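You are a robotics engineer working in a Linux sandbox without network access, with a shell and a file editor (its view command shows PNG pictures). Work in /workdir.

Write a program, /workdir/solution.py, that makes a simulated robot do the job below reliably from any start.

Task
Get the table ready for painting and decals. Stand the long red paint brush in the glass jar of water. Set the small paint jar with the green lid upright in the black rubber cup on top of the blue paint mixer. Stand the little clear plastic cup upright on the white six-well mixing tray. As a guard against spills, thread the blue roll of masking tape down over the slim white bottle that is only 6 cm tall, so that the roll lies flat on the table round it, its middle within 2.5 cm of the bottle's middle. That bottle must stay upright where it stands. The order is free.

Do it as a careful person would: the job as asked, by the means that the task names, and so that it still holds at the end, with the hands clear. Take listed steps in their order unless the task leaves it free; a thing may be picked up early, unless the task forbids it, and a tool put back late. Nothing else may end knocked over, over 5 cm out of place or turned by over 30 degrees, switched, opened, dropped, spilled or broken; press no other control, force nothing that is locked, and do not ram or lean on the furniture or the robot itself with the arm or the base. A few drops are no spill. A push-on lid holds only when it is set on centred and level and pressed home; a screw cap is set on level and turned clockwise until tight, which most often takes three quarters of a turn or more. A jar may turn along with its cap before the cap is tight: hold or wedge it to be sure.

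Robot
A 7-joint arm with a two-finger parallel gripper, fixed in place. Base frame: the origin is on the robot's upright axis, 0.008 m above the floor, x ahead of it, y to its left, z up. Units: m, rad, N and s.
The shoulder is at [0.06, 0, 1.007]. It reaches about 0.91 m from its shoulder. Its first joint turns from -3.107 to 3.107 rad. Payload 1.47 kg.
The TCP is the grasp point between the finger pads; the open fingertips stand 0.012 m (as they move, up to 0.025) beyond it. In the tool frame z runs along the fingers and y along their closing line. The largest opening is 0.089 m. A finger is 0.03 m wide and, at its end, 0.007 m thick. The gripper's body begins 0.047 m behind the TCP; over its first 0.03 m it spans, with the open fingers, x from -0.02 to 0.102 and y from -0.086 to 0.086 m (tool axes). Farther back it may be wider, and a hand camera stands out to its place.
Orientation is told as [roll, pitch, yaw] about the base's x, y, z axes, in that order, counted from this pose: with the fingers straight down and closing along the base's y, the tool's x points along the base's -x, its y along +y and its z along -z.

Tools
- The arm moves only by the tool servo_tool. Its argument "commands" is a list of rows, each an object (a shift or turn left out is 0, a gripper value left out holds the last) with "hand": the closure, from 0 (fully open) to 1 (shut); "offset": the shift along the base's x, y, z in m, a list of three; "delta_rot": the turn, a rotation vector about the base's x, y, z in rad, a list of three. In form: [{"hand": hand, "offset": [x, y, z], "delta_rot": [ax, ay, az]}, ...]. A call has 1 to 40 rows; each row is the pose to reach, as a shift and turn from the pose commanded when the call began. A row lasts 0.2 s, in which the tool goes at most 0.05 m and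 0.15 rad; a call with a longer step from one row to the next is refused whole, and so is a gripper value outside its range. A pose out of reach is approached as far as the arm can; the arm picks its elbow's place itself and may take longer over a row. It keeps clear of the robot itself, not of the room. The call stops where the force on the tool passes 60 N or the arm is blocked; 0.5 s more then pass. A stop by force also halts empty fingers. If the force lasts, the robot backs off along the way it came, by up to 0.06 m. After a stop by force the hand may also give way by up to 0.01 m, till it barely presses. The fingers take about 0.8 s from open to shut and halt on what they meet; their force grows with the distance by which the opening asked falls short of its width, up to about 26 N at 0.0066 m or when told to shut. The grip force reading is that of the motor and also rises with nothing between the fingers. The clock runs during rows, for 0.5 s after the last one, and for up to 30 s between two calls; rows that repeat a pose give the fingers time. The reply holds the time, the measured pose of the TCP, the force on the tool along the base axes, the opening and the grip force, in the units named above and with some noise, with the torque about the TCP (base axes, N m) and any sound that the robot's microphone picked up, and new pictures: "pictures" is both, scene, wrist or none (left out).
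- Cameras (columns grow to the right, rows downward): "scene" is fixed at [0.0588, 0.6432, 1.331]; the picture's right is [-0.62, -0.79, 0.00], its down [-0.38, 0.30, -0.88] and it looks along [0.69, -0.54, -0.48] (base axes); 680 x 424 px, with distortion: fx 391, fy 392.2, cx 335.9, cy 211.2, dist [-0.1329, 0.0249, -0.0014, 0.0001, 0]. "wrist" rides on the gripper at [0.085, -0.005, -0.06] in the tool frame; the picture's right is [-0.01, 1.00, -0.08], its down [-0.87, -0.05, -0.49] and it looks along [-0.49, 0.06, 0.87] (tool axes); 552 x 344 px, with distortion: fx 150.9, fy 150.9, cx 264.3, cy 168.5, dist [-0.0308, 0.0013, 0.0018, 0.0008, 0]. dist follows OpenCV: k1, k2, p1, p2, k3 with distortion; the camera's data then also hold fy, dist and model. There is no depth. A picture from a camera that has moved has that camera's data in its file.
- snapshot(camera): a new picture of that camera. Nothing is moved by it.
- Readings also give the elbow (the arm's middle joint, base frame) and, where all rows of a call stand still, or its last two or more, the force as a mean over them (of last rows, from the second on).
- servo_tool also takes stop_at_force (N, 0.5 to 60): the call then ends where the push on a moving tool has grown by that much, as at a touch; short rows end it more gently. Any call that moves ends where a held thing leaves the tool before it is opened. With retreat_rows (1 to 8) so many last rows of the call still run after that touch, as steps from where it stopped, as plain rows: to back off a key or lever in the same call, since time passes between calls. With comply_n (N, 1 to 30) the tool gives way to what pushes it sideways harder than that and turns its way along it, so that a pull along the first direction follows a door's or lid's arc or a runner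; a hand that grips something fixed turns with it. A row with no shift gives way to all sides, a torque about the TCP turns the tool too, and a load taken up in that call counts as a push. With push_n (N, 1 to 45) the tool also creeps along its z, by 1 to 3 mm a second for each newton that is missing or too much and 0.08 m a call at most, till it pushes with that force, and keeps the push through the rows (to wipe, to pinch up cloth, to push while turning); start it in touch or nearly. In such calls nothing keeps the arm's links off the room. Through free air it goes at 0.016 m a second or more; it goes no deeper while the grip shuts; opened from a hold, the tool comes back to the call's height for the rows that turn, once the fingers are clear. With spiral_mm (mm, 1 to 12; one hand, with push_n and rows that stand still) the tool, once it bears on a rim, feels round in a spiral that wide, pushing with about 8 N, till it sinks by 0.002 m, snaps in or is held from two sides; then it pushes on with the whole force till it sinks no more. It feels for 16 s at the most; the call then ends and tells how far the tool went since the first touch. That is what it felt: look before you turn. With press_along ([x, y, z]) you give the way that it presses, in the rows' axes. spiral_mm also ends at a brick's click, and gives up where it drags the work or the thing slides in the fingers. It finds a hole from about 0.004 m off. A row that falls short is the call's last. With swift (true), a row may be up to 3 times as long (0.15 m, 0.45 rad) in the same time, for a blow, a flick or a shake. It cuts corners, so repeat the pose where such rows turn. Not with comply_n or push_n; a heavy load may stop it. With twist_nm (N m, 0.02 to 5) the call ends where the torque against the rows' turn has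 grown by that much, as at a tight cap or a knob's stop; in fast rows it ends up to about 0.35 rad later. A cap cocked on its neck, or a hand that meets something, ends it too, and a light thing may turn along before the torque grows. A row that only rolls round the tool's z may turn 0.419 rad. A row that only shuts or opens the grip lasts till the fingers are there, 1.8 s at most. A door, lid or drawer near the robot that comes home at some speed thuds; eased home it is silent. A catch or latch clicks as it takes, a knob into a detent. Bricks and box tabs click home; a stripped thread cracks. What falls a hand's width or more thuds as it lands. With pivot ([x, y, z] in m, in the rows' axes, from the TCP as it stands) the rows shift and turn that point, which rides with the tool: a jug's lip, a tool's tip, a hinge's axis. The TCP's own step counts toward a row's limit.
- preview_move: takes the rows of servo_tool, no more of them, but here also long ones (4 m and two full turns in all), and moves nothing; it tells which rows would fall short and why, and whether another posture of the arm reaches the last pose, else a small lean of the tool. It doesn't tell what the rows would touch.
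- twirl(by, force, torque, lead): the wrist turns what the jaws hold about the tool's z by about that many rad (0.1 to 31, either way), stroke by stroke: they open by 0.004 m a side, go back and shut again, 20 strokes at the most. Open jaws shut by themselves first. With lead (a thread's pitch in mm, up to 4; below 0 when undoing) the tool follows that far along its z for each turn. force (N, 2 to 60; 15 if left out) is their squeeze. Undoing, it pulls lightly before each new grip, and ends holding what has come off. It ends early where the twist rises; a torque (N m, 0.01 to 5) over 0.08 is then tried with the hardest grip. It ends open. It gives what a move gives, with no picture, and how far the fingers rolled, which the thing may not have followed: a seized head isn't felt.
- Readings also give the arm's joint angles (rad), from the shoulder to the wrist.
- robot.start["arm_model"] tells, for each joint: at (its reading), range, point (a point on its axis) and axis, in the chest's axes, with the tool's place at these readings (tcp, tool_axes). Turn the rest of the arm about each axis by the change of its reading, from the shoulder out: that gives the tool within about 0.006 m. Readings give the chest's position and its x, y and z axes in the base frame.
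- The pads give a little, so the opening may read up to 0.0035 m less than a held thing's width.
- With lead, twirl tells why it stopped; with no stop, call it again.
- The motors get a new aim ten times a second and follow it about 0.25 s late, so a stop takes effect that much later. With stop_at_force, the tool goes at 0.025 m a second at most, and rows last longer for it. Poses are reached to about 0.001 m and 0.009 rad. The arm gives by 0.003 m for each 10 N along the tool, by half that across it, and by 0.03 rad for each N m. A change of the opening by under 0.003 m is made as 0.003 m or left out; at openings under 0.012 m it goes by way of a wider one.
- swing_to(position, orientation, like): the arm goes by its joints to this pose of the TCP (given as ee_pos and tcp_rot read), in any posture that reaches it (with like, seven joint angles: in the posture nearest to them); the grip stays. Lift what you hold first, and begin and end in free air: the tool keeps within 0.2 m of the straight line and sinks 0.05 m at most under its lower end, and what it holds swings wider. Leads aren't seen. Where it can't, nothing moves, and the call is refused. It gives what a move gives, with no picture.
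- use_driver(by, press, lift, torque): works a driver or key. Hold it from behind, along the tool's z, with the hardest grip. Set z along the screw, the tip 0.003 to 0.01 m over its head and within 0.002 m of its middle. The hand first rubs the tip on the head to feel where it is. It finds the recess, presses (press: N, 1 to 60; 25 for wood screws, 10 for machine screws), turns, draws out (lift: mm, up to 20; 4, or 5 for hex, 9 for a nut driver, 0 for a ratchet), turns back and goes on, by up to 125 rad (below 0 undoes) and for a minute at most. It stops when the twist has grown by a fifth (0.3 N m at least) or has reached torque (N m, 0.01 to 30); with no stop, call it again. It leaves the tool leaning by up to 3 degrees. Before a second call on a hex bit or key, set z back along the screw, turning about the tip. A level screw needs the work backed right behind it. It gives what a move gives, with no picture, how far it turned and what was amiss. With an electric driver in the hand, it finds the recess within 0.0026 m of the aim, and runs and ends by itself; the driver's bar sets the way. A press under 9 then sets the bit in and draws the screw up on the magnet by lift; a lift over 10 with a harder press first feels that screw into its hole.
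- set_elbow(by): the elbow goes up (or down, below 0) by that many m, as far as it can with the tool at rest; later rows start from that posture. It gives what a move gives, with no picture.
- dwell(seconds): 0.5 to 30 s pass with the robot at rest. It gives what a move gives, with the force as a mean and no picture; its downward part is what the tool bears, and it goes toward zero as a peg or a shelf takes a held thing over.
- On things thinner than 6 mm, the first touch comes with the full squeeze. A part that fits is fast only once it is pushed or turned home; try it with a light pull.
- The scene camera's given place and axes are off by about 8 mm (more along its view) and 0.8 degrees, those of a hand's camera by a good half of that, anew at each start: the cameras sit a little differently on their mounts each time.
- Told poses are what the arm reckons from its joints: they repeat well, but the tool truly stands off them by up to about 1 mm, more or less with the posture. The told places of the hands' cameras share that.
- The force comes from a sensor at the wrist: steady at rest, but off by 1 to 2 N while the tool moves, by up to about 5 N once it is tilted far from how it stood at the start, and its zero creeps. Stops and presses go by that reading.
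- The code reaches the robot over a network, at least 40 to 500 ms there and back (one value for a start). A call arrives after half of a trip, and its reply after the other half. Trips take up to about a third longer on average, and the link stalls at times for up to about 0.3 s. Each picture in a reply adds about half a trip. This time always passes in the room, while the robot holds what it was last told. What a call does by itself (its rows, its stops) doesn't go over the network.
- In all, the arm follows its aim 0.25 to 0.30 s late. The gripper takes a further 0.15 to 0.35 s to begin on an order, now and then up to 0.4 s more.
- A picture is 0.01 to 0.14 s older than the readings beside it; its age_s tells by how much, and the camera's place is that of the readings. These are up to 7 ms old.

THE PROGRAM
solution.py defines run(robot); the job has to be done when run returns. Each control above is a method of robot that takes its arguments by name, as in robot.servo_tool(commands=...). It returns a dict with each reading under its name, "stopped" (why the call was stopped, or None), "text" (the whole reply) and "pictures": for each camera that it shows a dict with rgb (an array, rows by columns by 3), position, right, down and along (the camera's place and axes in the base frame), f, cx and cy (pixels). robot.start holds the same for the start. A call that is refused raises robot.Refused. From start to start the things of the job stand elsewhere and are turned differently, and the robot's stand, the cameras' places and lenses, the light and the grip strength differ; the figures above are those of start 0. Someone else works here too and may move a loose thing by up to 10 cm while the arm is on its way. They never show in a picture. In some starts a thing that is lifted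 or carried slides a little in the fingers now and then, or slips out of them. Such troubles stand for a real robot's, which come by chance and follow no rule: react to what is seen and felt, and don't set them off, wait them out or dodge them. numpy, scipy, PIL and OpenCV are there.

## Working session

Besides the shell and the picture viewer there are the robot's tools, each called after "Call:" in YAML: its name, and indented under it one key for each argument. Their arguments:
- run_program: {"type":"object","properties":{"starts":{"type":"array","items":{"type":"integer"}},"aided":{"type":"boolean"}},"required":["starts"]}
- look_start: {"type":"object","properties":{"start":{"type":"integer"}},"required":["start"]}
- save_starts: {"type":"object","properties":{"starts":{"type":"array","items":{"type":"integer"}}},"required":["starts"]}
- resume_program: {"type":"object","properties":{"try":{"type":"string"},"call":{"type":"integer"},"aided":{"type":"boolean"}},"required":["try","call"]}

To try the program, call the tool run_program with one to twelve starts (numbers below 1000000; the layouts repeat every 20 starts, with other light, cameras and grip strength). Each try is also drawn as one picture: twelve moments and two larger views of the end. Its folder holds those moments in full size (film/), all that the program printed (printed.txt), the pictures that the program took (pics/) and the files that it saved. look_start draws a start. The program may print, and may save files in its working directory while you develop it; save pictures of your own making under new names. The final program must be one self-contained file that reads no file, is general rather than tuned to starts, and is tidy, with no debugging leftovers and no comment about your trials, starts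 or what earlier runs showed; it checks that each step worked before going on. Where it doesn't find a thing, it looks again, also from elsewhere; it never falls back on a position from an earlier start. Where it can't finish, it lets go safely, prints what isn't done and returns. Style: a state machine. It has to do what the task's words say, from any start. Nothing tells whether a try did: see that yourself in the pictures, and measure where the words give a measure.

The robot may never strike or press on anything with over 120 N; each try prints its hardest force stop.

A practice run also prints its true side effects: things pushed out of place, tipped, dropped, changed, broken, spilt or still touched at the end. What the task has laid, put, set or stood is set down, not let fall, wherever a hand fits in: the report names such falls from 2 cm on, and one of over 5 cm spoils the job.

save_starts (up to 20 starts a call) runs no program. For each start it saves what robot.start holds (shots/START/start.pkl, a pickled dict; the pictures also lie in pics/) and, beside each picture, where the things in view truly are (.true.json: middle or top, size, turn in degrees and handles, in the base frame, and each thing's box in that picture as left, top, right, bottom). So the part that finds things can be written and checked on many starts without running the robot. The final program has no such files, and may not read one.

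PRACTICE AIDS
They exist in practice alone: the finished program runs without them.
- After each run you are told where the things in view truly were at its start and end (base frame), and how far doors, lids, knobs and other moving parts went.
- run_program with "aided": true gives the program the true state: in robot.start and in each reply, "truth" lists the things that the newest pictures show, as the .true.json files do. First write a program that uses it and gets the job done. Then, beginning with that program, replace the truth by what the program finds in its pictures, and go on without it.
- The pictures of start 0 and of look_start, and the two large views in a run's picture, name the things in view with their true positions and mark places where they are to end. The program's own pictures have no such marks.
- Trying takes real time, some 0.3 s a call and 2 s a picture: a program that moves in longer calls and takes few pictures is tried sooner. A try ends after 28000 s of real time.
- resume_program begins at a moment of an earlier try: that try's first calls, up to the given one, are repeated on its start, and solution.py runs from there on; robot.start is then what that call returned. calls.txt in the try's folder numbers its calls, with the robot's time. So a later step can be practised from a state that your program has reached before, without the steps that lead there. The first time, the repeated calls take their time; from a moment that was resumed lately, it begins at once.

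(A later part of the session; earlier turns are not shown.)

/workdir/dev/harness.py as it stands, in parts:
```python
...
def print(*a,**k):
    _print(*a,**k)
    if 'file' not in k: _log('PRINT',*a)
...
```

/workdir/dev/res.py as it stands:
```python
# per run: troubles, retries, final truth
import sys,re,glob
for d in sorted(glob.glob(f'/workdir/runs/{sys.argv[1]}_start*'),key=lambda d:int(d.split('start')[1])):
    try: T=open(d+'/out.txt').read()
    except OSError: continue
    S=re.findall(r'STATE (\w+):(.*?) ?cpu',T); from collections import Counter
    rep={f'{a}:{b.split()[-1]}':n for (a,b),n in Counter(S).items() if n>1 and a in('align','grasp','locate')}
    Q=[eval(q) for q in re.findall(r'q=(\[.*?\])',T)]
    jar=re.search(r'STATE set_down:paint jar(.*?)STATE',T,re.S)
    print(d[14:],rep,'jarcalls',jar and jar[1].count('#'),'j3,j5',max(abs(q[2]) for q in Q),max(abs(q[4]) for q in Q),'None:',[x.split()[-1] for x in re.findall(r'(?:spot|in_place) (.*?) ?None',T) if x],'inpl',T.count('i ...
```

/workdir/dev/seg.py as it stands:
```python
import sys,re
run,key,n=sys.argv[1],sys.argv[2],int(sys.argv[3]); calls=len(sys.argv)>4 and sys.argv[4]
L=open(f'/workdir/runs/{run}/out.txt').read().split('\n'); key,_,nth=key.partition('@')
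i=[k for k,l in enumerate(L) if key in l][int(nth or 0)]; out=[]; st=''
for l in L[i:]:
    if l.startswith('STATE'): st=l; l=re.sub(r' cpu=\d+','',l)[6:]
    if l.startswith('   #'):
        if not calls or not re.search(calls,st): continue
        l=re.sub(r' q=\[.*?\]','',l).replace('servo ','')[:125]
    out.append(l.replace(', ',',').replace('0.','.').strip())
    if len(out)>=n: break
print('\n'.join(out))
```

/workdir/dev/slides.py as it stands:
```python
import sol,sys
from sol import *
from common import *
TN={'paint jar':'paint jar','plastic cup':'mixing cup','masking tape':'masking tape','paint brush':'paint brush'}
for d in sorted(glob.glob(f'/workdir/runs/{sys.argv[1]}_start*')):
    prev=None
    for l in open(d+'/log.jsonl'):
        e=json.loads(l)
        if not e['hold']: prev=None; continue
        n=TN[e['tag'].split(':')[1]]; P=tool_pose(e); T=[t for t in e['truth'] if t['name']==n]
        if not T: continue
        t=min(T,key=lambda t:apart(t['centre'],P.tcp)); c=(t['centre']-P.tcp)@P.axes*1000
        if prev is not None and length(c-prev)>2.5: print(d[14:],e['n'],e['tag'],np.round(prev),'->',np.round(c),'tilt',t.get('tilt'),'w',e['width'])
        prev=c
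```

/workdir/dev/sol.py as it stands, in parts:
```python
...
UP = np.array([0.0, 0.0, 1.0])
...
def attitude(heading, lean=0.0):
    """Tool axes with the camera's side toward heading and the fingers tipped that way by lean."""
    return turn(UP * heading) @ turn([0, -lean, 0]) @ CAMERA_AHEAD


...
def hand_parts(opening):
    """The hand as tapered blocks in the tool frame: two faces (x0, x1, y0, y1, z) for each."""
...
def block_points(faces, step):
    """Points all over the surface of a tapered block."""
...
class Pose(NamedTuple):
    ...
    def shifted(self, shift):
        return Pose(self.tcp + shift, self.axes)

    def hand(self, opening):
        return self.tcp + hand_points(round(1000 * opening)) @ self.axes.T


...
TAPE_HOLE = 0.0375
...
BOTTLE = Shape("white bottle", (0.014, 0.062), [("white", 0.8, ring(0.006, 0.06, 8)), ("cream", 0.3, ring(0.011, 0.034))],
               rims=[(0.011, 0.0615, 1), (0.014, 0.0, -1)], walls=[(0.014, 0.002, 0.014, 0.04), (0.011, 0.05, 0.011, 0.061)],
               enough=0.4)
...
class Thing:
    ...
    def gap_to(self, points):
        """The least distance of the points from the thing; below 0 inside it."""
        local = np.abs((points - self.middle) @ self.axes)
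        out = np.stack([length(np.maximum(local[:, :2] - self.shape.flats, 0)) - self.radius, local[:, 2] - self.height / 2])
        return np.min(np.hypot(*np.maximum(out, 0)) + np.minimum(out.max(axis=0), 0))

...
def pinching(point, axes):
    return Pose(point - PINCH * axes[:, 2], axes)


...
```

Call:
run_program:
  starts: [1,12,14,16,17,18,21,24,26,28,30,31]
  aided: true

```text
start 1: the program ran to its end; ended at 229 s after 113 calls; force stops 0; side effects: none; picture: runs/012_start1/film.png
truly, at the start (base frame, m): paint brush middle [0.546, -0.085, 0.767], turned 140.0 degrees; rinsing jar middle [0.822, -0.023, 0.805], turned -58.0 degrees; paint jar middle [0.603, 0.053, 0.784], turned -62.0 degrees; rubber cup of the mixer top [0.674, -0.061, 0.847], turned -48.0 degrees; mixing cup middle [0.435, 0.103, 0.783], turned 158.0 degrees; six-well mixing tray middle [0.724, 0.414, 0.769], turned 169.0 degrees; masking tape middle [0.496, 0.196, 0.776], turned -48.0 degrees; decal solution bottle middle [0.615, 0.169, 0.794], turned -48.0 degrees; jar lid middle [0.603, 0.053, 0.802], turned -62.0 degrees; bottle cap middle [0.615, 0.169, 0.822], turned -48.0 degrees; mixer cup middle [0.674, -0.061, 0.846], slid to -0.0 (shut 0.0, open 0.004); front seat base middle [0.335, 0.248, 0.769], turned 14.0 degrees; model seat middle [0.455, 0.27, 0.777], turned 129.0 degrees; paint mixer middle [0.674, -0.061, 0.8], turned -48.0 degrees; model seat middle [0.474, 0.284, 0.777], turned 122.0 degrees; seat painting stick middle [0.463, 0.277, 0.765], turned 36.0 degrees
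truly, at the end (base frame, m): paint brush middle [0.84, -0.025, 0.839], turned 170.0 degrees; rinsing jar middle [0.822, -0.023, 0.805], turned -58.0 degrees; paint jar middle [0.673, -0.059, 0.867], turned -74.0 degrees; rubber cup of the mixer top [0.674, -0.061, 0.847], turned -48.0 degrees; mixing cup middle [0.707, 0.418, 0.793], turned 122.0 degrees; six-well mixing tray middle [0.724, 0.414, 0.769], turned 169.0 degrees; masking tape middle [0.608, 0.182, 0.776], turned -44.0 degrees; white work table top [0.327, 0.515, 0.764], turned -48.0 degrees; decal solution bottle middle [0.615, 0.169, 0.794], turned -48.0 degrees; bottle cap middle [0.615, 0.169, 0.822], turned -48.0 degrees; jar lid middle [0.673, -0.059, 0.885], turned -74.0 degrees; model seat middle [0.455, 0.27, 0.777], turned 129.0 degrees; mixer cup middle [0.674, -0.061, 0.846], slid to -0.0 (shut 0.0, open 0.004); front seat base middle [0.335, 0.248, 0.769], turned 14.0 degrees; model seat middle [0.474, 0.284, 0.777], turned 122.0 degrees; seat painting stick middle [0.463, 0.277, 0.765], turned 36.0 degrees
truly, parts that move: mixer cup slides from 0 (shut) to 4 (open) mm: -0 at the start, -0 to -0 on the way, -0 at the end; mixer switch turns from -14 (shut) to 14 (open) degrees: -14 at the start, -14 to -14 on the way, -14 at the end; nipper handle turns from 0 (shut) to 19 (open) degrees: -0 at the start, -0 to -0 on the way, -0 at the end; desk lamp switch slides from 0 (shut) to 2 (open) mm: -0 at the start, -0 to -0 on the way, -0 at the end

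start 12: the program ran to its end; ended at 260 s after 111 calls; force stops 0; side effects: none; picture: runs/012_start12/film.png
truly, at the start (base frame, m): paint brush middle [0.242, 0.3, 0.767], turned 156.0 degrees; rinsing jar middle [0.482, 0.532, 0.805], turned 11.0 degrees; paint jar middle [0.299, 0.416, 0.785], turned -14.0 degrees; rubber cup of the mixer top [0.425, 0.395, 0.847], turned 1.0 degrees; mixing cup middle [0.041, 0.335, 0.783], turned -107.0 degrees; six-well mixing tray middle [-0.014, 0.737, 0.769], turned -38.0 degrees; masking tape middle [0.114, 0.431, 0.777], turned 1.0 degrees; white work table top [-0.237, 0.517, 0.764], turned 1.0 degrees; decal solution bottle middle [0.213, 0.502, 0.795], turned 1.0 degrees; brush cap middle [-0.175, 0.463, 0.803], turned 64.0 degrees; nipper handle middle [-0.036, 0.43, 0.771], turned to -0.0 degrees (shut 0.0, open 19.0); sprue nippers middle [-0.068, 0.418, 0.771], turned 1.0 degrees; cement bottle middle [-0.175, 0.463, 0.793], turned 64.0 degrees; front seat base middle [-0.098, 0.372, 0.77], turned 98.0 degrees; model seat middle [0.031, 0.45, 0.777], turned 178.0 degrees; model seat middle [0.033, 0.473, 0.777], turned 171.0 degrees
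truly, at the end (base frame, m): paint brush middle [0.497, 0.542, 0.839], turned -142.0 degrees; rinsing jar middle [0.482, 0.532, 0.805], turned 11.0 degrees; paint jar middle [0.424, 0.394, 0.867], turned -25.0 degrees; rubber cup of the mixer top [0.425, 0.395, 0.847], turned 1.0 degrees; mixing cup middle [0.0, 0.725, 0.793], turned -48.0 degrees; six-well mixing tray middle [-0.014, 0.737, 0.769], turned -38.0 degrees; masking tape middle [0.229, 0.494, 0.777], turned -25.0 degrees; white work table top [-0.237, 0.517, 0.764], turned 1.0 degrees; decal solution bottle middle [0.213, 0.502, 0.795], turned 1.0 degrees; bottle cap middle [0.213, 0.502, 0.822], turned 1.0 degrees; jar lid middle [0.424, 0.394, 0.885], turned -25.0 degrees; mixer cup middle [0.425, 0.395, 0.846], slid to -0.0 (shut 0.0, open 0.004); paint mixer middle [0.425, 0.395, 0.801], turned 1.0 degrees; model seat middle [0.031, 0.45, 0.777], turned 178.0 degrees; mixer switch middle [0.455, 0.334, 0.796], turned to -14.0 degrees (shut -14.0, open 14.0); model seat middle [0.033, 0.473, 0.777], turned 171.0 degrees
truly, parts that move: nipper handle turns from 0 (shut) to 19 (open) degrees: -0 at the start, -0 to -0 on the way, -0 at the end; mixer cup slides from 0 (shut) to 4 (open) mm: -0 at the start, -0 to 0.5 on the way, -0 at the end; mixer switch turns from -14 (shut) to 14 (open) degrees: -14 at the start, -14 to -14 on the way, -14 at the end; desk lamp switch slides from 0 (shut) to 2 (open) mm: -0 at the start, -0 to -0 on the way, -0 at the end

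start 14: the program ran to its end; ended at 244 s after 117 calls; force stops 0; side effects: none; picture: runs/012_start14/film.png
truly, at the start (base frame, m): paint brush middle [0.451, 0.083, 0.757], turned -36.0 degrees; rinsing jar middle [0.792, 0.091, 0.795], turned -40.0 degrees; paint jar middle [0.574, 0.114, 0.775], turned -37.0 degrees; rubber cup of the mixer top [0.672, 0.035, 0.837], turned -39.0 degrees; mixing cup middle [0.319, 0.177, 0.773], turned -32.0 degrees; six-well mixing tray middle [0.593, 0.571, 0.759], turned -46.0 degrees; masking tape middle [0.455, 0.26, 0.767], turned -39.0 degrees; white work table top [0.238, 0.549, 0.754], turned -39.0 degrees; decal solution bottle middle [0.576, 0.252, 0.785], turned -39.0 degrees; brush cap middle [0.251, 0.469, 0.793], turned 25.0 degrees; nipper handle middle [0.338, 0.354, 0.761], turned to -0.0 degrees (shut 0.0, open 19.0); sprue nippers middle [0.306, 0.365, 0.761], turned -39.0 degrees; cement bottle middle [0.251, 0.469, 0.783], turned 25.0 degrees; model seat middle [0.419, 0.344, 0.767], turned 131.0 degrees; model seat middle [0.403, 0.327, 0.767], turned 138.0 degrees; model seat middle [0.435, 0.36, 0.767], turned 136.0 degrees
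truly, at the end (base frame, m): paint brush middle [0.811, 0.089, 0.829], turned 175.0 degrees; rinsing jar middle [0.794, 0.091, 0.795], turned -40.0 degrees; paint jar middle [0.671, 0.036, 0.857], turned -50.0 degrees; rubber cup of the mixer top [0.672, 0.035, 0.837], turned -39.0 degrees; mixing cup middle [0.58, 0.585, 0.783], turned 123.0 degrees; six-well mixing tray middle [0.593, 0.571, 0.759], turned -46.0 degrees; masking tape middle [0.583, 0.237, 0.767], turned -52.0 degrees; white work table top [0.238, 0.549, 0.754], turned -39.0 degrees; decal solution bottle middle [0.576, 0.252, 0.785], turned -39.0 degrees; bottle cap middle [0.576, 0.252, 0.812], turned -39.0 degrees; jar lid middle [0.671, 0.036, 0.875], turned -50.0 degrees; mixer cup middle [0.672, 0.035, 0.836], slid to -0.0 (shut 0.0, open 0.004); model seat middle [0.403, 0.327, 0.767], turned 138.0 degrees; front seat base middle [0.287, 0.286, 0.76], turned 23.0 degrees; model seat middle [0.419, 0.344, 0.767], turned 131.0 degrees; seat painting stick middle [0.409, 0.335, 0.755], turned 45.0 degrees
truly, parts that move: nipper handle turns from 0 (shut) to 19 (open) degrees: -0 at the start, -0 to -0 on the way, -0 at the end; leaf of the pointed tweezers turns from 0 (shut) to 1 (open) degrees: -0 at the start, -0 to -0 on the way, -0 at the end; mixer cup slides from 0 (shut) to 4 (open) mm: -0 at the start, -0 to 0.7 on the way, -0 at the end; mixer switch turns from -14 (shut) to 14 (open) degrees: -14 at the start, -14 to -14 on the way, -14 at the end; desk lamp switch slides from 0 (shut) to 2 (open) mm: -0 at the start, -0 to -0 on the way, -0 at the end

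start 16: the program ran to its end; ended at 232 s after 117 calls; force stops 0; side effects: none; picture: runs/012_start16/film.png
truly, at the start (base frame, m): paint brush middle [0.214, 0.337, 0.772], turned -167.0 degrees; rinsing jar middle [0.5, 0.561, 0.81], turned 21.0 degrees; paint jar middle [0.325, 0.436, 0.79], turned -12.0 degrees; rubber cup of the mixer top [0.454, 0.429, 0.852], turned 5.0 degrees; mixing cup middle [0.084, 0.337, 0.788], turned -166.0 degrees; six-well mixing tray middle [0.095, 0.684, 0.774], turned 15.0 degrees; masking tape middle [0.142, 0.44, 0.781], turned 5.0 degrees; decal solution bottle middle [0.235, 0.519, 0.8], turned 5.0 degrees; bottle cap middle [0.235, 0.519, 0.827], turned 5.0 degrees; jar lid middle [0.109, 0.578, 0.807], turned 20.0 degrees; model seat middle [0.058, 0.499, 0.782], turned -180.0 degrees; model seat middle [0.058, 0.476, 0.782], turned 175.0 degrees; paint jar middle [0.109, 0.578, 0.79], turned 20.0 degrees; model seat middle [0.059, 0.522, 0.782], turned -176.0 degrees; model seat middle [0.058, 0.453, 0.782], turned -178.0 degrees; seat painting stick middle [0.058, 0.463, 0.77], turned 89.0 degrees
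truly, at the end (base frame, m): paint brush middle [0.513, 0.573, 0.844], turned -138.0 degrees; rinsing jar middle [0.5, 0.561, 0.81], turned 21.0 degrees; paint jar middle [0.453, 0.43, 0.872], turned -24.0 degrees; rubber cup of the mixer top [0.454, 0.429, 0.852], turned 5.0 degrees; mixing cup middle [0.112, 0.688, 0.798], turned 134.0 degrees; six-well mixing tray middle [0.095, 0.684, 0.774], turned 15.0 degrees; masking tape middle [0.246, 0.515, 0.781], turned 1.0 degrees; white work table top [-0.215, 0.498, 0.769], turned 5.0 degrees; decal solution bottle middle [0.232, 0.521, 0.8], turned 4.0 degrees; bottle cap middle [0.232, 0.521, 0.827], turned 4.0 degrees; jar lid middle [0.453, 0.43, 0.89], turned -24.0 degrees; mixer cup middle [0.454, 0.429, 0.851], slid to -0.0 (shut 0.0, open 0.004); model seat middle [0.058, 0.453, 0.782], turned -178.0 degrees; model seat middle [0.058, 0.476, 0.782], turned 175.0 degrees; seat painting stick middle [0.058, 0.463, 0.77], turned 89.0 degrees; paint mixer middle [0.454, 0.429, 0.806], turned 5.0 degrees
truly, parts that move: nipper handle turns from 0 (shut) to 19 (open) degrees: -0 at the start, -0 to -0 on the way, -0 at the end; mixer cup slides from 0 (shut) to 4 (open) mm: -0 at the start, -0 to 0.1 on the way, -0 at the end; mixer switch turns from -14 (shut) to 14 (open) degrees: -14 at the start, -14 to -14 on the way, -14 at the end; desk lamp switch slides from 0 (shut) to 2 (open) mm: -0 at the start, -0 to -0 on the way, -0 at the end

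start 17: the program ran to its end; ended at 262 s after 114 calls; force stops 0; side effects: none; picture: runs/012_start17/film.png
truly, at the start (base frame, m): paint brush middle [0.464, 0.118, 0.773], turned -44.0 degrees; rinsing jar middle [0.809, 0.056, 0.811], turned -50.0 degrees; paint jar middle [0.589, 0.108, 0.79], turned -37.0 degrees; rubber cup of the mixer top [0.665, 0.009, 0.853], turned -43.0 degrees; mixing cup middle [0.323, 0.225, 0.789], turned -155.0 degrees; six-well mixing tray middle [0.545, 0.5, 0.775], turned 148.0 degrees; masking tape middle [0.464, 0.248, 0.783], turned -43.0 degrees; white work table top [0.267, 0.551, 0.77], turned -43.0 degrees; decal solution bottle middle [0.585, 0.232, 0.8], turned -43.0 degrees; jar lid middle [0.589, 0.108, 0.808], turned -37.0 degrees; bottle cap middle [0.585, 0.232, 0.828], turned -43.0 degrees; mixer cup middle [0.665, 0.009, 0.852], slid to -0.0 (shut 0.0, open 0.004); front seat base middle [0.299, 0.286, 0.775], turned 19.0 degrees; model seat middle [0.417, 0.319, 0.782], turned 134.0 degrees; model seat middle [0.434, 0.334, 0.782], turned 127.0 degrees; seat painting stick middle [0.424, 0.325, 0.771], turned 41.0 degrees
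truly, at the end (base frame, m): paint brush middle [0.827, 0.055, 0.845], turned 172.0 degrees; rinsing jar middle [0.809, 0.056, 0.811], turned -50.0 degrees; paint jar middle [0.664, 0.008, 0.873], turned -49.0 degrees; rubber cup of the mixer top [0.665, 0.009, 0.853], turned -43.0 degrees; mixing cup middle [0.529, 0.508, 0.799], turned -95.0 degrees; six-well mixing tray middle [0.545, 0.5, 0.775], turned 148.0 degrees; masking tape middle [0.588, 0.215, 0.783], turned -55.0 degrees; white work table top [0.267, 0.551, 0.77], turned -43.0 degrees; decal solution bottle middle [0.585, 0.232, 0.8], turned -43.0 degrees; bottle cap middle [0.585, 0.232, 0.828], turned -43.0 degrees; jar lid middle [0.664, 0.008, 0.891], turned -49.0 degrees; mixer cup middle [0.665, 0.009, 0.852], slid to -0.0 (shut 0.0, open 0.004); model seat middle [0.417, 0.319, 0.782], turned 134.0 degrees; front seat base middle [0.299, 0.286, 0.775], turned 19.0 degrees; model seat middle [0.434, 0.334, 0.782], turned 127.0 degrees; seat painting stick middle [0.424, 0.325, 0.771], turned 41.0 degrees
truly, parts that move: mixer cup slides from 0 (shut) to 4 (open) mm: -0 at the start, -0 to 0.8 on the way, -0 at the end; mixer switch turns from -14 (shut) to 14 (open) degrees: -14 at the start, -14 to -14 on the way, -14 at the end; nipper handle turns from 0 (shut) to 19 (open) degrees: -0 at the start, -0 to -0 on the way, -0 at the end; desk lamp switch slides from 0 (shut) to 2 (open) mm: -0 at the start, -0 to -0 on the way, -0 at the end

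start 18: the program ran to its end; ended at 292 s after 115 calls; force stops 0; side effects: none; picture: runs/012_start18/film.png
truly, at the start (base frame, m): paint brush middle [0.292, 0.311, 0.761], turned -15.0 degrees; rinsing jar middle [0.558, 0.494, 0.799], turned 14.0 degrees; paint jar middle [0.367, 0.374, 0.779], turned -17.0 degrees; rubber cup of the mixer top [0.488, 0.367, 0.841], turned -2.0 degrees; mixing cup middle [0.159, 0.312, 0.777], turned -90.0 degrees; six-well mixing tray middle [0.128, 0.721, 0.763], turned 162.0 degrees; masking tape middle [0.18, 0.418, 0.77], turned -2.0 degrees; white work table top [-0.166, 0.522, 0.758], turned -2.0 degrees; decal solution bottle middle [0.283, 0.484, 0.789], turned -2.0 degrees; mixer cup middle [0.488, 0.367, 0.84], slid to -0.0 (shut 0.0, open 0.004); mixer switch middle [0.516, 0.304, 0.79], turned to -14.0 degrees (shut -14.0, open 14.0); jar lid middle [0.367, 0.374, 0.796], turned -17.0 degrees; paint mixer middle [0.488, 0.367, 0.795], turned -2.0 degrees
truly, at the end (base frame, m): paint brush middle [0.571, 0.506, 0.833], turned -143.0 degrees; rinsing jar middle [0.558, 0.494, 0.799], turned 14.0 degrees; paint jar middle [0.487, 0.366, 0.862], turned -29.0 degrees; rubber cup of the mixer top [0.488, 0.367, 0.841], turned -2.0 degrees; mixing cup middle [0.146, 0.714, 0.787], turned 53.0 degrees; six-well mixing tray middle [0.128, 0.721, 0.763], turned 162.0 degrees; masking tape middle [0.292, 0.477, 0.77], turned -29.0 degrees; white work table top [-0.166, 0.522, 0.758], turned -2.0 degrees; decal solution bottle middle [0.282, 0.484, 0.789], turned -3.0 degrees; bottle cap middle [0.282, 0.484, 0.816], turned -3.0 degrees; jar lid middle [0.487, 0.366, 0.879], turned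 -29.0 degrees; mixer cup middle [0.488, 0.367, 0.84], slid to -0.0 (shut 0.0, open 0.004); paint mixer middle [0.488, 0.367, 0.795], turned -2.0 degrees; model seat middle [0.098, 0.441, 0.771], turned 175.0 degrees; model seat middle [0.101, 0.464, 0.771], turned 168.0 degrees; seat painting stick middle [0.099, 0.451, 0.759], turned 82.0 degrees
truly, parts that move: mixer cup slides from 0 (shut) to 4 (open) mm: -0 at the start, -0 to 0.5 on the way, -0 at the end; mixer switch turns from -14 (shut) to 14 (open) degrees: -14 at the start, -14 to -14 on the way, -14 at the end; nipper handle turns from 0 (shut) to 19 (open) degrees: -0 at the start, -0 to -0 on the way, -0 at the end; desk lamp switch slides from 0 (shut) to 2 (open) mm: -0 at the start, -0 to -0 on the way, -0 at the end

start 21: the program ran to its end; ended at 622 s after 298 calls; force stops 0; side effects: none; picture: runs/012_start21/film.png
truly, at the start (base frame, m): paint brush middle [0.546, -0.085, 0.767], turned 140.0 degrees; rinsing jar middle [0.822, -0.023, 0.805], turned -58.0 degrees; paint jar middle [0.603, 0.053, 0.784], turned -62.0 degrees; rubber cup of the mixer top [0.674, -0.061, 0.847], turned -48.0 degrees; mixing cup middle [0.435, 0.103, 0.783], turned 158.0 degrees; six-well mixing tray middle [0.724, 0.414, 0.769], turned 169.0 degrees; masking tape middle [0.496, 0.196, 0.776], turned -48.0 degrees; white work table top [0.327, 0.515, 0.764], turned -48.0 degrees; decal solution bottle middle [0.615, 0.169, 0.794], turned -48.0 degrees; model seat middle [0.455, 0.27, 0.777], turned 129.0 degrees; nipper handle middle [0.396, 0.307, 0.77], turned to -0.0 degrees (shut 0.0, open 19.0); model seat middle [0.474, 0.284, 0.777], turned 122.0 degrees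; brush cap middle [0.328, 0.434, 0.803], turned 16.0 degrees; model seat middle [0.492, 0.298, 0.777], turned 127.0 degrees; sprue nippers middle [0.366, 0.323, 0.77], turned -48.0 degrees; seat painting stick middle [0.463, 0.277, 0.765], turned 36.0 degrees
truly, at the end (base frame, m): paint brush middle [0.84, -0.024, 0.838], turned 174.0 degrees; rinsing jar middle [0.822, -0.023, 0.805], turned -58.0 degrees; paint jar middle [0.674, -0.06, 0.867], turned -62.0 degrees; rubber cup of the mixer top [0.674, -0.061, 0.847], turned -48.0 degrees; mixing cup middle [0.698, 0.424, 0.793], turned -177.0 degrees; six-well mixing tray middle [0.724, 0.415, 0.769], turned 169.0 degrees; masking tape middle [0.616, 0.154, 0.776], turned -62.0 degrees; white work table top [0.327, 0.515, 0.764], turned -48.0 degrees; decal solution bottle middle [0.615, 0.169, 0.794], turned -48.0 degrees; bottle cap middle [0.615, 0.169, 0.822], turned -48.0 degrees; jar lid middle [0.674, -0.06, 0.885], turned -62.0 degrees; model seat middle [0.455, 0.27, 0.777], turned 129.0 degrees; mixer cup middle [0.674, -0.061, 0.846], slid to -0.0 (shut 0.0, open 0.004); front seat base middle [0.335, 0.248, 0.769], turned 14.0 degrees; model seat middle [0.474, 0.284, 0.777], turned 122.0 degrees; seat painting stick middle [0.463, 0.277, 0.765], turned 36.0 degrees
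truly, parts that move: nipper handle turns from 0 (shut) to 19 (open) degrees: -0 at the start, -0 to -0 on the way, -0 at the end; leaf of the pointed tweezers turns from 0 (shut) to 1 (open) degrees: -0 at the start, -0 to -0 on the way, -0 at the end; mixer cup slides from 0 (shut) to 4 (open) mm: -0 at the start, -0 to 0.1 on the way, -0 at the end; mixer switch turns from -14 (shut) to 14 (open) degrees: -14 at the start, -14 to -14 on the way, -14 at the end; desk lamp switch slides from 0 (shut) to 2 (open) mm: -0 at the start, -0 to -0 on the way, -0 at the end
set_down: stopped in row 3: the held thing left the tool; the commanded pose is now the measured one
grasp: the plastic cup is not in the fingers
grasp: the plastic cup is not in the fingers
grasp: the plastic cup is not in the fingers
grasp: the plastic cup is not in the fingers
grasp: the plastic cup is not in the fingers
Not done: the plastic cup is not on the mixing tray.

start 24: the program ran to its end; ended at 257 s after 119 calls; force stops 0; side effects: none; picture: runs/012_start24/film.png
truly, at the start (base frame, m): paint brush middle [0.423, 0.084, 0.755], turned -54.0 degrees; rinsing jar middle [0.751, 0.043, 0.793], turned -64.0 degrees; paint jar middle [0.533, 0.1, 0.772], turned -63.0 degrees; rubber cup of the mixer top [0.62, -0.005, 0.835], turned -45.0 degrees; mixing cup middle [0.338, 0.114, 0.771], turned 24.0 degrees; six-well mixing tray middle [0.569, 0.491, 0.757], turned -13.0 degrees; masking tape middle [0.427, 0.241, 0.764], turned -45.0 degrees; white work table top [0.241, 0.551, 0.752], turned -45.0 degrees; decal solution bottle middle [0.548, 0.221, 0.782], turned -45.0 degrees; jar lid middle [0.533, 0.1, 0.79], turned -63.0 degrees; mixer cup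 middle [0.62, -0.005, 0.834], slid to -0.0 (shut 0.0, open 0.004); bottle cap middle [0.548, 0.221, 0.81], turned -45.0 degrees; paint mixer middle [0.62, -0.005, 0.788], turned -45.0 degrees; mixer switch middle [0.599, -0.07, 0.784], turned to -14.0 degrees (shut -14.0, open 14.0); front seat base middle [0.264, 0.284, 0.757], turned 17.0 degrees; jar lid middle [0.511, 0.355, 0.79], turned -30.0 degrees
truly, at the end (base frame, m): paint brush middle [0.768, 0.039, 0.826], turned 166.0 degrees; rinsing jar middle [0.751, 0.043, 0.793], turned -64.0 degrees; paint jar middle [0.619, -0.004, 0.855], turned -75.0 degrees; rubber cup of the mixer top [0.62, -0.005, 0.835], turned -45.0 degrees; mixing cup middle [0.55, 0.495, 0.781], turned -12.0 degrees; six-well mixing tray middle [0.569, 0.491, 0.757], turned -13.0 degrees; masking tape middle [0.548, 0.211, 0.764], turned -79.0 degrees; white work table top [0.241, 0.551, 0.752], turned -45.0 degrees; decal solution bottle middle [0.548, 0.221, 0.782], turned -45.0 degrees; bottle cap middle [0.548, 0.221, 0.81], turned -45.0 degrees; jar lid middle [0.619, -0.004, 0.873], turned -75.0 degrees; mixer cup middle [0.62, -0.005, 0.834], slid to -0.0 (shut 0.0, open 0.004); paint mixer middle [0.62, -0.005, 0.788], turned -45.0 degrees; mixer switch middle [0.599, -0.07, 0.784], turned to -14.0 degrees (shut -14.0, open 14.0); jar lid middle [0.511, 0.355, 0.79], turned -30.0 degrees; model seat middle [0.413, 0.349, 0.765], turned 137.0 degrees
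truly, parts that move: mixer cup slides from 0 (shut) to 4 (open) mm: -0 at the start, -0 to 0.1 on the way, -0 at the end; mixer switch turns from -14 (shut) to 14 (open) degrees: -14 at the start, -14 to -14 on the way, -14 at the end; nipper handle turns from 0 (shut) to 19 (open) degrees: -0 at the start, -0 to -0 on the way, -0 at the end; desk lamp switch slides from 0 (shut) to 2 (open) mm: -0 at the start, -0 to -0 on the way, -0 at the end

start 26: the program ran to its end; ended at 238 s after 113 calls; force stops 0; side effects: none; picture: runs/012_start26/film.png
truly, at the start (base frame, m): paint brush middle [0.401, 0.058, 0.761], turned 134.0 degrees; rinsing jar middle [0.733, 0.1, 0.798], turned -44.0 degrees; paint jar middle [0.52, 0.143, 0.778], turned -25.0 degrees; rubber cup of the mixer top [0.6, 0.049, 0.84], turned -40.0 degrees; mixing cup middle [0.344, 0.171, 0.776], turned 54.0 degrees; six-well mixing tray middle [0.554, 0.488, 0.762], turned 167.0 degrees; masking tape middle [0.388, 0.278, 0.77], turned -40.0 degrees; decal solution bottle middle [0.509, 0.268, 0.788], turned -40.0 degrees; mixer cup middle [0.6, 0.049, 0.839], slid to -0.0 (shut 0.0, open 0.004); jar lid middle [0.52, 0.143, 0.795], turned -25.0 degrees; paint mixer middle [0.6, 0.049, 0.794], turned -40.0 degrees; mixer switch middle [0.584, -0.018, 0.789], turned to -14.0 degrees (shut -14.0, open 14.0); bottle cap middle [0.509, 0.268, 0.815], turned -40.0 degrees; paint mixer plug middle [0.791, -0.032, 0.897], turned -130.0 degrees; paint mixer cord middle [0.743, 0.0, 0.786]; desk lamp middle [0.724, 0.241, 0.985], turned -90.0 degrees
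truly, at the end (base frame, m): paint brush middle [0.75, 0.097, 0.832], turned 170.0 degrees; rinsing jar middle [0.733, 0.1, 0.798], turned -44.0 degrees; paint jar middle [0.599, 0.049, 0.861], turned -37.0 degrees; rubber cup of the mixer top [0.6, 0.049, 0.84], turned -40.0 degrees; mixing cup middle [0.536, 0.491, 0.786], turned 7.0 degrees; six-well mixing tray middle [0.554, 0.488, 0.762], turned 167.0 degrees; masking tape middle [0.514, 0.254, 0.77], turned -76.0 degrees; white work table top [0.177, 0.571, 0.757], turned -40.0 degrees; decal solution bottle middle [0.509, 0.268, 0.788], turned -40.0 degrees; bottle cap middle [0.509, 0.268, 0.815], turned -40.0 degrees; jar lid middle [0.599, 0.049, 0.878], turned -37.0 degrees; mixer cup middle [0.6, 0.049, 0.839], slid to -0.0 (shut 0.0, open 0.004); paint mixer middle [0.6, 0.049, 0.794], turned -40.0 degrees; model seat middle [0.337, 0.346, 0.77], turned 137.0 degrees; mixer switch middle [0.584, -0.018, 0.789], turned to -14.0 degrees (shut -14.0, open 14.0); model seat middle [0.354, 0.362, 0.77], turned 130.0 degrees
truly, parts that move: mixer cup slides from 0 (shut) to 4 (open) mm: -0 at the start, -0 to 0.1 on the way, -0 at the end; mixer switch turns from -14 (shut) to 14 (open) degrees: -14 at the start, -14 to -14 on the way, -14 at the end; nipper handle turns from 0 (shut) to 19 (open) degrees: -0 at the start, -0 to -0 on the way, -0 at the end; desk lamp switch slides from 0 (shut) to 2 (open) mm: -0 at the start, -0 to -0 on the way, -0 at the end

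start 28: the program ran to its end; ended at 278 s after 113 calls; force stops 0; side effects: none; picture: runs/012_start28/film.png
truly, at the start (base frame, m): paint brush middle [0.506, -0.112, 0.754], turned 122.0 degrees; rinsing jar middle [0.776, -0.088, 0.792], turned -69.0 degrees; paint jar middle [0.555, 0.003, 0.772], turned -67.0 degrees; rubber cup of the mixer top [0.632, -0.117, 0.834], turned -51.0 degrees; mixing cup middle [0.334, 0.149, 0.77], turned 61.0 degrees; six-well mixing tray middle [0.611, 0.422, 0.756], turned 75.0 degrees; masking tape middle [0.467, 0.149, 0.764], turned -51.0 degrees; white work table top [0.315, 0.477, 0.751], turned -51.0 degrees; decal solution bottle middle [0.584, 0.116, 0.782], turned -51.0 degrees; bottle cap middle [0.584, 0.116, 0.809], turned -51.0 degrees; jar lid middle [0.555, 0.003, 0.789], turned -67.0 degrees; model seat middle [0.43, 0.226, 0.764], turned 126.0 degrees; front seat base middle [0.309, 0.21, 0.757], turned 11.0 degrees; model seat middle [0.449, 0.238, 0.764], turned 119.0 degrees; seat painting stick middle [0.438, 0.231, 0.752], turned 33.0 degrees; model seat middle [0.468, 0.251, 0.764], turned 124.0 degrees
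truly, at the end (base frame, m): paint brush middle [0.793, -0.093, 0.826], turned 164.0 degrees; rinsing jar middle [0.776, -0.088, 0.792], turned -69.0 degrees; paint jar middle [0.63, -0.117, 0.855], turned -79.0 degrees; rubber cup of the mixer top [0.632, -0.117, 0.834], turned -51.0 degrees; mixing cup middle [0.608, 0.403, 0.78], turned 144.0 degrees; six-well mixing tray middle [0.611, 0.422, 0.756], turned 75.0 degrees; masking tape middle [0.582, 0.102, 0.764], turned -89.0 degrees; white work table top [0.315, 0.477, 0.751], turned -51.0 degrees; decal solution bottle middle [0.584, 0.116, 0.782], turned -51.0 degrees; bottle cap middle [0.584, 0.116, 0.809], turned -51.0 degrees; jar lid middle [0.63, -0.117, 0.872], turned -79.0 degrees; mixer cup middle [0.632, -0.117, 0.833], slid to -0.0 (shut 0.0, open 0.004); model seat middle [0.43, 0.226, 0.764], turned 126.0 degrees; model seat middle [0.449, 0.238, 0.764], turned 119.0 degrees; seat painting stick middle [0.438, 0.231, 0.752], turned 33.0 degrees; paint mixer middle [0.632, -0.117, 0.788], turned -51.0 degrees
truly, parts that move: mixer cup slides from 0 (shut) to 4 (open) mm: -0 at the start, -0 to 0.5 on the way, -0 at the end; mixer switch turns from -14 (shut) to 14 (open) degrees: -14 at the start, -14 to -14 on the way, -14 at the end; nipper handle turns from 0 (shut) to 19 (open) degrees: -0 at the start, -0 to -0 on the way, -0 at the end; desk lamp switch slides from 0 (shut) to 2 (open) mm: -0 at the start, -0 to -0 on the way, -0 at the end

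start 30: the program ran to its end; ended at 259 s after 122 calls; force stops 0; side effects: none; picture: runs/012_start30/film.png
truly, at the start (base frame, m): paint brush middle [0.439, -0.044, 0.753], turned -60.0 degrees; rinsing jar middle [0.724, -0.054, 0.791], turned -45.0 degrees; paint jar middle [0.505, 0.017, 0.771], turned -50.0 degrees; rubber cup of the mixer top [0.573, -0.079, 0.833], turned -52.0 degrees; mixing cup middle [0.258, 0.173, 0.769], turned 39.0 degrees; six-well mixing tray middle [0.503, 0.431, 0.755], turned 130.0 degrees; masking tape middle [0.416, 0.178, 0.762], turned -143.0 degrees; white work table top [0.264, 0.519, 0.75], turned -52.0 degrees; decal solution bottle middle [0.528, 0.154, 0.781], turned -52.0 degrees; jar lid middle [0.505, 0.017, 0.788], turned -50.0 degrees; bottle cap middle [0.528, 0.154, 0.808], turned -52.0 degrees; mixer cup middle [0.573, -0.079, 0.832], slid to -0.0 (shut 0.0, open 0.004); paint mixer middle [0.573, -0.079, 0.787], turned -52.0 degrees; model seat middle [0.376, 0.266, 0.763], turned 125.0 degrees; jar lid middle [0.509, 0.292, 0.788], turned -37.0 degrees; model seat middle [0.395, 0.278, 0.763], turned 118.0 degrees
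truly, at the end (base frame, m): paint brush middle [0.741, -0.06, 0.825], turned 162.0 degrees; rinsing jar middle [0.724, -0.054, 0.791], turned -45.0 degrees; paint jar middle [0.572, -0.078, 0.853], turned -26.0 degrees; rubber cup of the mixer top [0.573, -0.079, 0.833], turned -52.0 degrees; mixing cup middle [0.489, 0.444, 0.779], turned -171.0 degrees; six-well mixing tray middle [0.503, 0.431, 0.755], turned 130.0 degrees; masking tape middle [0.528, 0.142, 0.762], turned 177.0 degrees; white work table top [0.264, 0.519, 0.75], turned -52.0 degrees; decal solution bottle middle [0.528, 0.155, 0.781], turned -52.0 degrees; jar lid middle [0.572, -0.078, 0.871], turned -26.0 degrees; bottle cap middle [0.528, 0.155, 0.808], turned -52.0 degrees; mixer cup middle [0.573, -0.079, 0.832], slid to -0.0 (shut 0.0, open 0.004); paint mixer middle [0.573, -0.079, 0.787], turned -52.0 degrees; jar lid middle [0.509, 0.292, 0.788], turned -37.0 degrees; model seat middle [0.376, 0.266, 0.763], turned 125.0 degrees; model seat middle [0.395, 0.278, 0.763], turned 118.0 degrees
truly, parts that move: mixer cup slides from 0 (shut) to 4 (open) mm: -0 at the start, -0 to 0.4 on the way, -0 at the end; mixer switch turns from -14 (shut) to 14 (open) degrees: -14 at the start, -14 to -14 on the way, -14 at the end; desk lamp switch slides from 0 (shut) to 2 (open) mm: -0 at the start, -0 to -0 on the way, -0 at the end; nipper handle turns from 0 (shut) to 19 (open) degrees: -0 at the start, -0 to -0 on the way, -0 at the end

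start 31: the program ran to its end; ended at 252 s after 117 calls; force stops 0; side effects: none; picture: runs/012_start31/film.png
truly, at the start (base frame, m): paint brush middle [0.449, 0.032, 0.761], turned 123.0 degrees; rinsing jar middle [0.759, 0.019, 0.798], turned -53.0 degrees; paint jar middle [0.531, 0.078, 0.778], turned -59.0 degrees; rubber cup of the mixer top [0.617, -0.025, 0.84], turned -44.0 degrees; mixing cup middle [0.328, 0.159, 0.776], turned 11.0 degrees; six-well mixing tray middle [0.515, 0.483, 0.762], turned 117.0 degrees; masking tape middle [0.422, 0.22, 0.77], turned -44.0 degrees; white work table top [0.234, 0.528, 0.758], turned -44.0 degrees; decal solution bottle middle [0.543, 0.201, 0.788], turned -44.0 degrees; bottle cap middle [0.543, 0.201, 0.815], turned -44.0 degrees; jar lid middle [0.506, 0.334, 0.795], turned -29.0 degrees; model seat middle [0.377, 0.292, 0.77], turned 133.0 degrees; model seat middle [0.395, 0.307, 0.77], turned 126.0 degrees; model seat middle [0.412, 0.321, 0.77], turned 131.0 degrees; model seat middle [0.43, 0.336, 0.77], turned 135.0 degrees; seat painting stick middle [0.384, 0.299, 0.758], turned 40.0 degrees
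truly, at the end (base frame, m): paint brush middle [0.777, 0.017, 0.832], turned 173.0 degrees; rinsing jar middle [0.759, 0.019, 0.798], turned -53.0 degrees; paint jar middle [0.615, -0.024, 0.861], turned -71.0 degrees; rubber cup of the mixer top [0.617, -0.025, 0.84], turned -44.0 degrees; mixing cup middle [0.506, 0.499, 0.786], turned -27.0 degrees; six-well mixing tray middle [0.515, 0.484, 0.762], turned 117.0 degrees; masking tape middle [0.545, 0.188, 0.77], turned -81.0 degrees; white work table top [0.234, 0.528, 0.758], turned -44.0 degrees; decal solution bottle middle [0.543, 0.201, 0.788], turned -44.0 degrees; bottle cap middle [0.543, 0.201, 0.815], turned -44.0 degrees; jar lid middle [0.615, -0.024, 0.878], turned -71.0 degrees; mixer cup middle [0.617, -0.025, 0.839], slid to -0.0 (shut 0.0, open 0.004); paint mixer middle [0.617, -0.025, 0.794], turned -44.0 degrees; model seat middle [0.377, 0.292, 0.77], turned 133.0 degrees; model seat middle [0.395, 0.307, 0.77], turned 126.0 degrees; seat painting stick middle [0.384, 0.299, 0.758], turned 40.0 degrees
truly, parts that move: nipper handle turns from 0 (shut) to 19 (open) degrees: -0 at the start, -0 to -0 on the way, -0 at the end; mixer cup slides from 0 (shut) to 4 (open) mm: -0 at the start, -0 to 0.2 on the way, -0 at the end; mixer switch turns from -14 (shut) to 14 (open) degrees: -14 at the start, -14 to -14 on the way, -14 at the end; desk lamp switch slides from 0 (shut) to 2 (open) mm: -0 at the start, -0 to -0 on the way, -0 at the end
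```

```bash
cd /workdir/dev; cp sol.py v012.py; python res.py 012 | tr -d "'" | cut -c10-; python slides.py 012; python seg.py 012_start21 'align:plastic cup' 24 'set_down|grasp' | grep -v ^seat | cut -c1-150; echo;  python seg.py 012_start16 'lift:masking' 16 'set_down|release' | cut -c1-160
```

```text
1 {} jarcalls 3 j3,j5 2.8 1.1 None: [] inpl 0 [MEM 270] 
12 {} jarcalls 3 j3,j5 2.4 1.5 None: [] inpl 0 [MEM 271] 
14 {} jarcalls 3 j3,j5 2.8 1.1 None: [] inpl 0 [MEM 269] 
16 {} jarcalls 3 j3,j5 0.5 1.4 None: [] inpl 0 [MEM 269] 
17 {} jarcalls 3 j3,j5 2.5 1.3 None: [] inpl 0 [MEM 269] 
18 {} jarcalls 3 j3,j5 2.4 1.3 None: [] inpl 0 [MEM 268] 
21 {locate:cup: 6, grasp:cup: 6} jarcalls 3 j3,j5 2.8 1.3 None: [cup, cup, cup, cup, cup] inpl 0 [MEM 268] 
24 {} jarcalls 3 j3,j5 2.6 1.2 None: [] inpl 0 [MEM 269] 
26 {} jarcalls 3 j3,j5 0.8 1.7 None: [] inpl 0 [MEM 268] 
28 {} jarcalls 3 j3,j5 1.1 1.2 None: [] inpl 0 [MEM 269] 
30 {} jarcalls 3 j3,j5 2.4 1.5 None: [cup] inpl 0 [MEM 268] 
31 {} jarcalls 3 j3,j5 2.6 1.0 None: [] inpl 0 [MEM 270] 
012_start18 85 align:plastic cup [-5.  1. 20.] -> [-6. -2. 20.] tilt 1 w 0.0377
align:plastic cup
inspect plastic cup s=.74 m=[.6639,.3861,.8142] tilt=0 yaw=36 sc=1.00 ERR=[-.0,.0,-1.0] ttilt=1 in tool [-.0044,.0001,.0203] [.35,-.0,-.94]
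spot  mixing tray s=.71 m=[.7234,.4131,.7689] tilt=0 yaw=169 sc=1.00 ERR=[-1.0,-1.0,-.0] ttilt=0
set_down:plastic cup
#90 t=19.3 p=[.7031,.4146,.8355] F=[-.4,-.5,1.3] w=.034 g=.2  stopped in row 3: the held thing left the tool;
PRINT set_down: stopped in row 3: the held thing left the tool; the commanded pose is now the measured one
recover:plastic cup
choose:plastic cup
locate:plastic cup
spot  mixing tray s=.73 m=[.7243,.4152,.7689] tilt=0 yaw=169 sc=1.00 ERR=[.0,.0,-.0] ttilt=0
spot plastic cup None
weak plastic cup s=.35 m=[.678,.3953,.7824] tilt=0 yaw=0 sc=1.00 ERR=[-2.0,-29.0,-11.0] ttilt=0
spot plastic cup None
spot  plastic cup s=.45 m=[.6789,.4018,.7824] tilt=0 yaw=0 sc=1.00 ERR=[-19.0,-22.0,-11.0] ttilt=0
weak plastic cup s=.35 m=[.6874,.406,.7824] tilt=0 yaw=0 sc=1.00 ERR=[-11.0,-18.0,-11.0] ttilt=0
spot  plastic cup s=.46 m=[.6937,.4424,.7824] tilt=0 yaw=0 sc=1.00 ERR=[-4.0,18.0,-11.0] ttilt=0
approach:plastic cup
grip [.693,.44,.803,.218,-.287,.649] awk=.015 clut=.45
weak plastic cup s=.28 m=[.6886,.4502,.7824] tilt=0 yaw=0 sc=1.00 ERR=[-9.0,26.0,-11.0] ttilt=0
spot  plastic cup s=.55 m=[.6966,.4209,.7824] tilt=0 yaw=0 sc=1.00 ERR=[-1.0,-3.0,-11.0] ttilt=0

lift:masking tape
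inspect masking tape s=.89 m=[.1453,.4427,.8107] tilt=2 yaw=-36 sc=.93 ERR=[.0,-.0,-.0] ttilt=1 in tool [-.0002,-.0402,.0186] [.24,.03,-.97]
align:masking tape
seat [.277,.4901,.7995,-.055,-.2379,-.1032] cost=.050
inspect masking tape s=.84 m=[.2019,.4398,.8606] tilt=1 yaw=71 sc=.93 ERR=[-.0,-.0,-.0] ttilt=1 in tool [-.0007,-.0407,.0188] [.25,.03,-.97]
spot  white bottle s=.75 m=[.2343,.5194,.7998] tilt=0 yaw=0 sc=1.00 ERR=[-1.0,.0,-.0] ttilt=0
seat [.2824,.4981,.7997,-.0029,-.2515,.1046] cost=.043
set_down:masking tape
#110 t=215.6 p=[.2821,.4986,.8789] F=[-.6,-.3,.0] w=.0195 g=28.1
#111 t=219.0 p=[.2824,.4978,.812] F=[-.6,-.2,-.4] w=.0195 g=27.6
#112 t=221.6 p=[.2826,.4984,.8006] F=[-.4,.0,.7] w=.0195 g=28.1  stopped in row 10: the force on the tool chang
release:masking tape
#113 t=223.6 p=[.2822,.4977,.8008] F=[-.6,.2,.6] w=.0276 g=.0
#114 t=225.5 p=[.2824,.4974,.8904] F=[.0,.1,.6] w=.0276 g=.0
verify:masking tape
in_place masking tape s=.96 m=[.2453,.5158,.7811] tilt=0 yaw=0 sc=.93 ERR=[-1.0,1.0,.0] ttilt=0
```

```bash
cd /workdir/dev; cat > moved.py <<'EOF'
import sys,glob,json,numpy as np
N=['paint brush','rinsing jar','mixing cup','six-well mixing tray','masking tape','decal solution bottle','paint mixer','paint jar']
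TN={'paint jar':'paint jar','plastic cup':'mixing cup','masking tape':'masking tape','paint brush':'paint brush'}
for d in sorted(glob.glob(f'/workdir/runs/{sys.argv[1]}_start*')):
    last={};taken=set(); E=[json.loads(l) for l in open(d+'/log.jsonl')]
    m=[t['centre'] for e in E for t in e['truth'] or [] if t['name']=='paint mixer']
    for e in E:
        if e['hold']: taken.add(TN[e['tag'].split(':')[1]])
        for t in e['truth'] or []:
            n=t['name']
            if n not in N or n in taken or not m: continue
            c=np.array(t['centre'])
            if n=='paint jar' and np.linalg.norm(c-m[0])>.3: continue
            if n in last and np.linalg.norm(c-last[n])>.005: print(d[14:],n,int(1000*np.linalg.norm(c-last[n])),e['tag'][:8],end=' | ')
            last[n]=c
EOF
python moved.py '01[012]'; echo; python - <<'EOF'
import sol
from sol import *
b=Thing(BOTTLE,[0,0,.031,0,0,0,1])
for sc in (.93,1.0):
  for lean in (.25,.35,.45,.55):
    c=np.array([0,-(TAPE_HOLE*sc-.014-.007),0]); wall=c+[0,.845*.055*sc,0]; wall=-c*0+np.array([0,(TAPE_HOLE*sc-.014-.007)+.845*.055*sc,0])
    g=pinching(wall+.022*UP,attitude(0,lean)); low=g.hand(.02)[:,2].min(); g=g.shifted((.003-low)*UP)
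    P=g.tcp+np.vstack([block_points(f,.002) for f in hand_parts(.028)])@g.axes.T
    print(sc,lean,round(low,4),round(b.gap_to(P),4),end=' | ')
EOF
```

```text
010_start1 paint brush 70 approach | 010_start4 masking tape 54 approach | 011_start13 paint brush 56 approach | 011_start15 mixing cup 70 approach | 011_start2 paint brush 60 approach | 011_start9 mixing cup 101 approach | 012_start1 masking tape 60 locate:p | 012_start16 paint brush 74 approach | 012_start21 mixing cup 61 approach | 012_start24 mixing cup 56 approach | 012_start31 mixing cup 50 approach | 
0.93 0.25 0.0018 -0.0013 | 0.93 0.35 0.0009 -0.0006 | 0.93 0.45 0.0002 0.0 | 0.93 0.55 -0.0003 0.0011 | 1.0 0.25 0.0018 0.0016 | 1.0 0.35 0.0009 0.0028 | 1.0 0.45 0.0002 0.004 | 1.0 0.55 -0.0003 0.0052 | 
```

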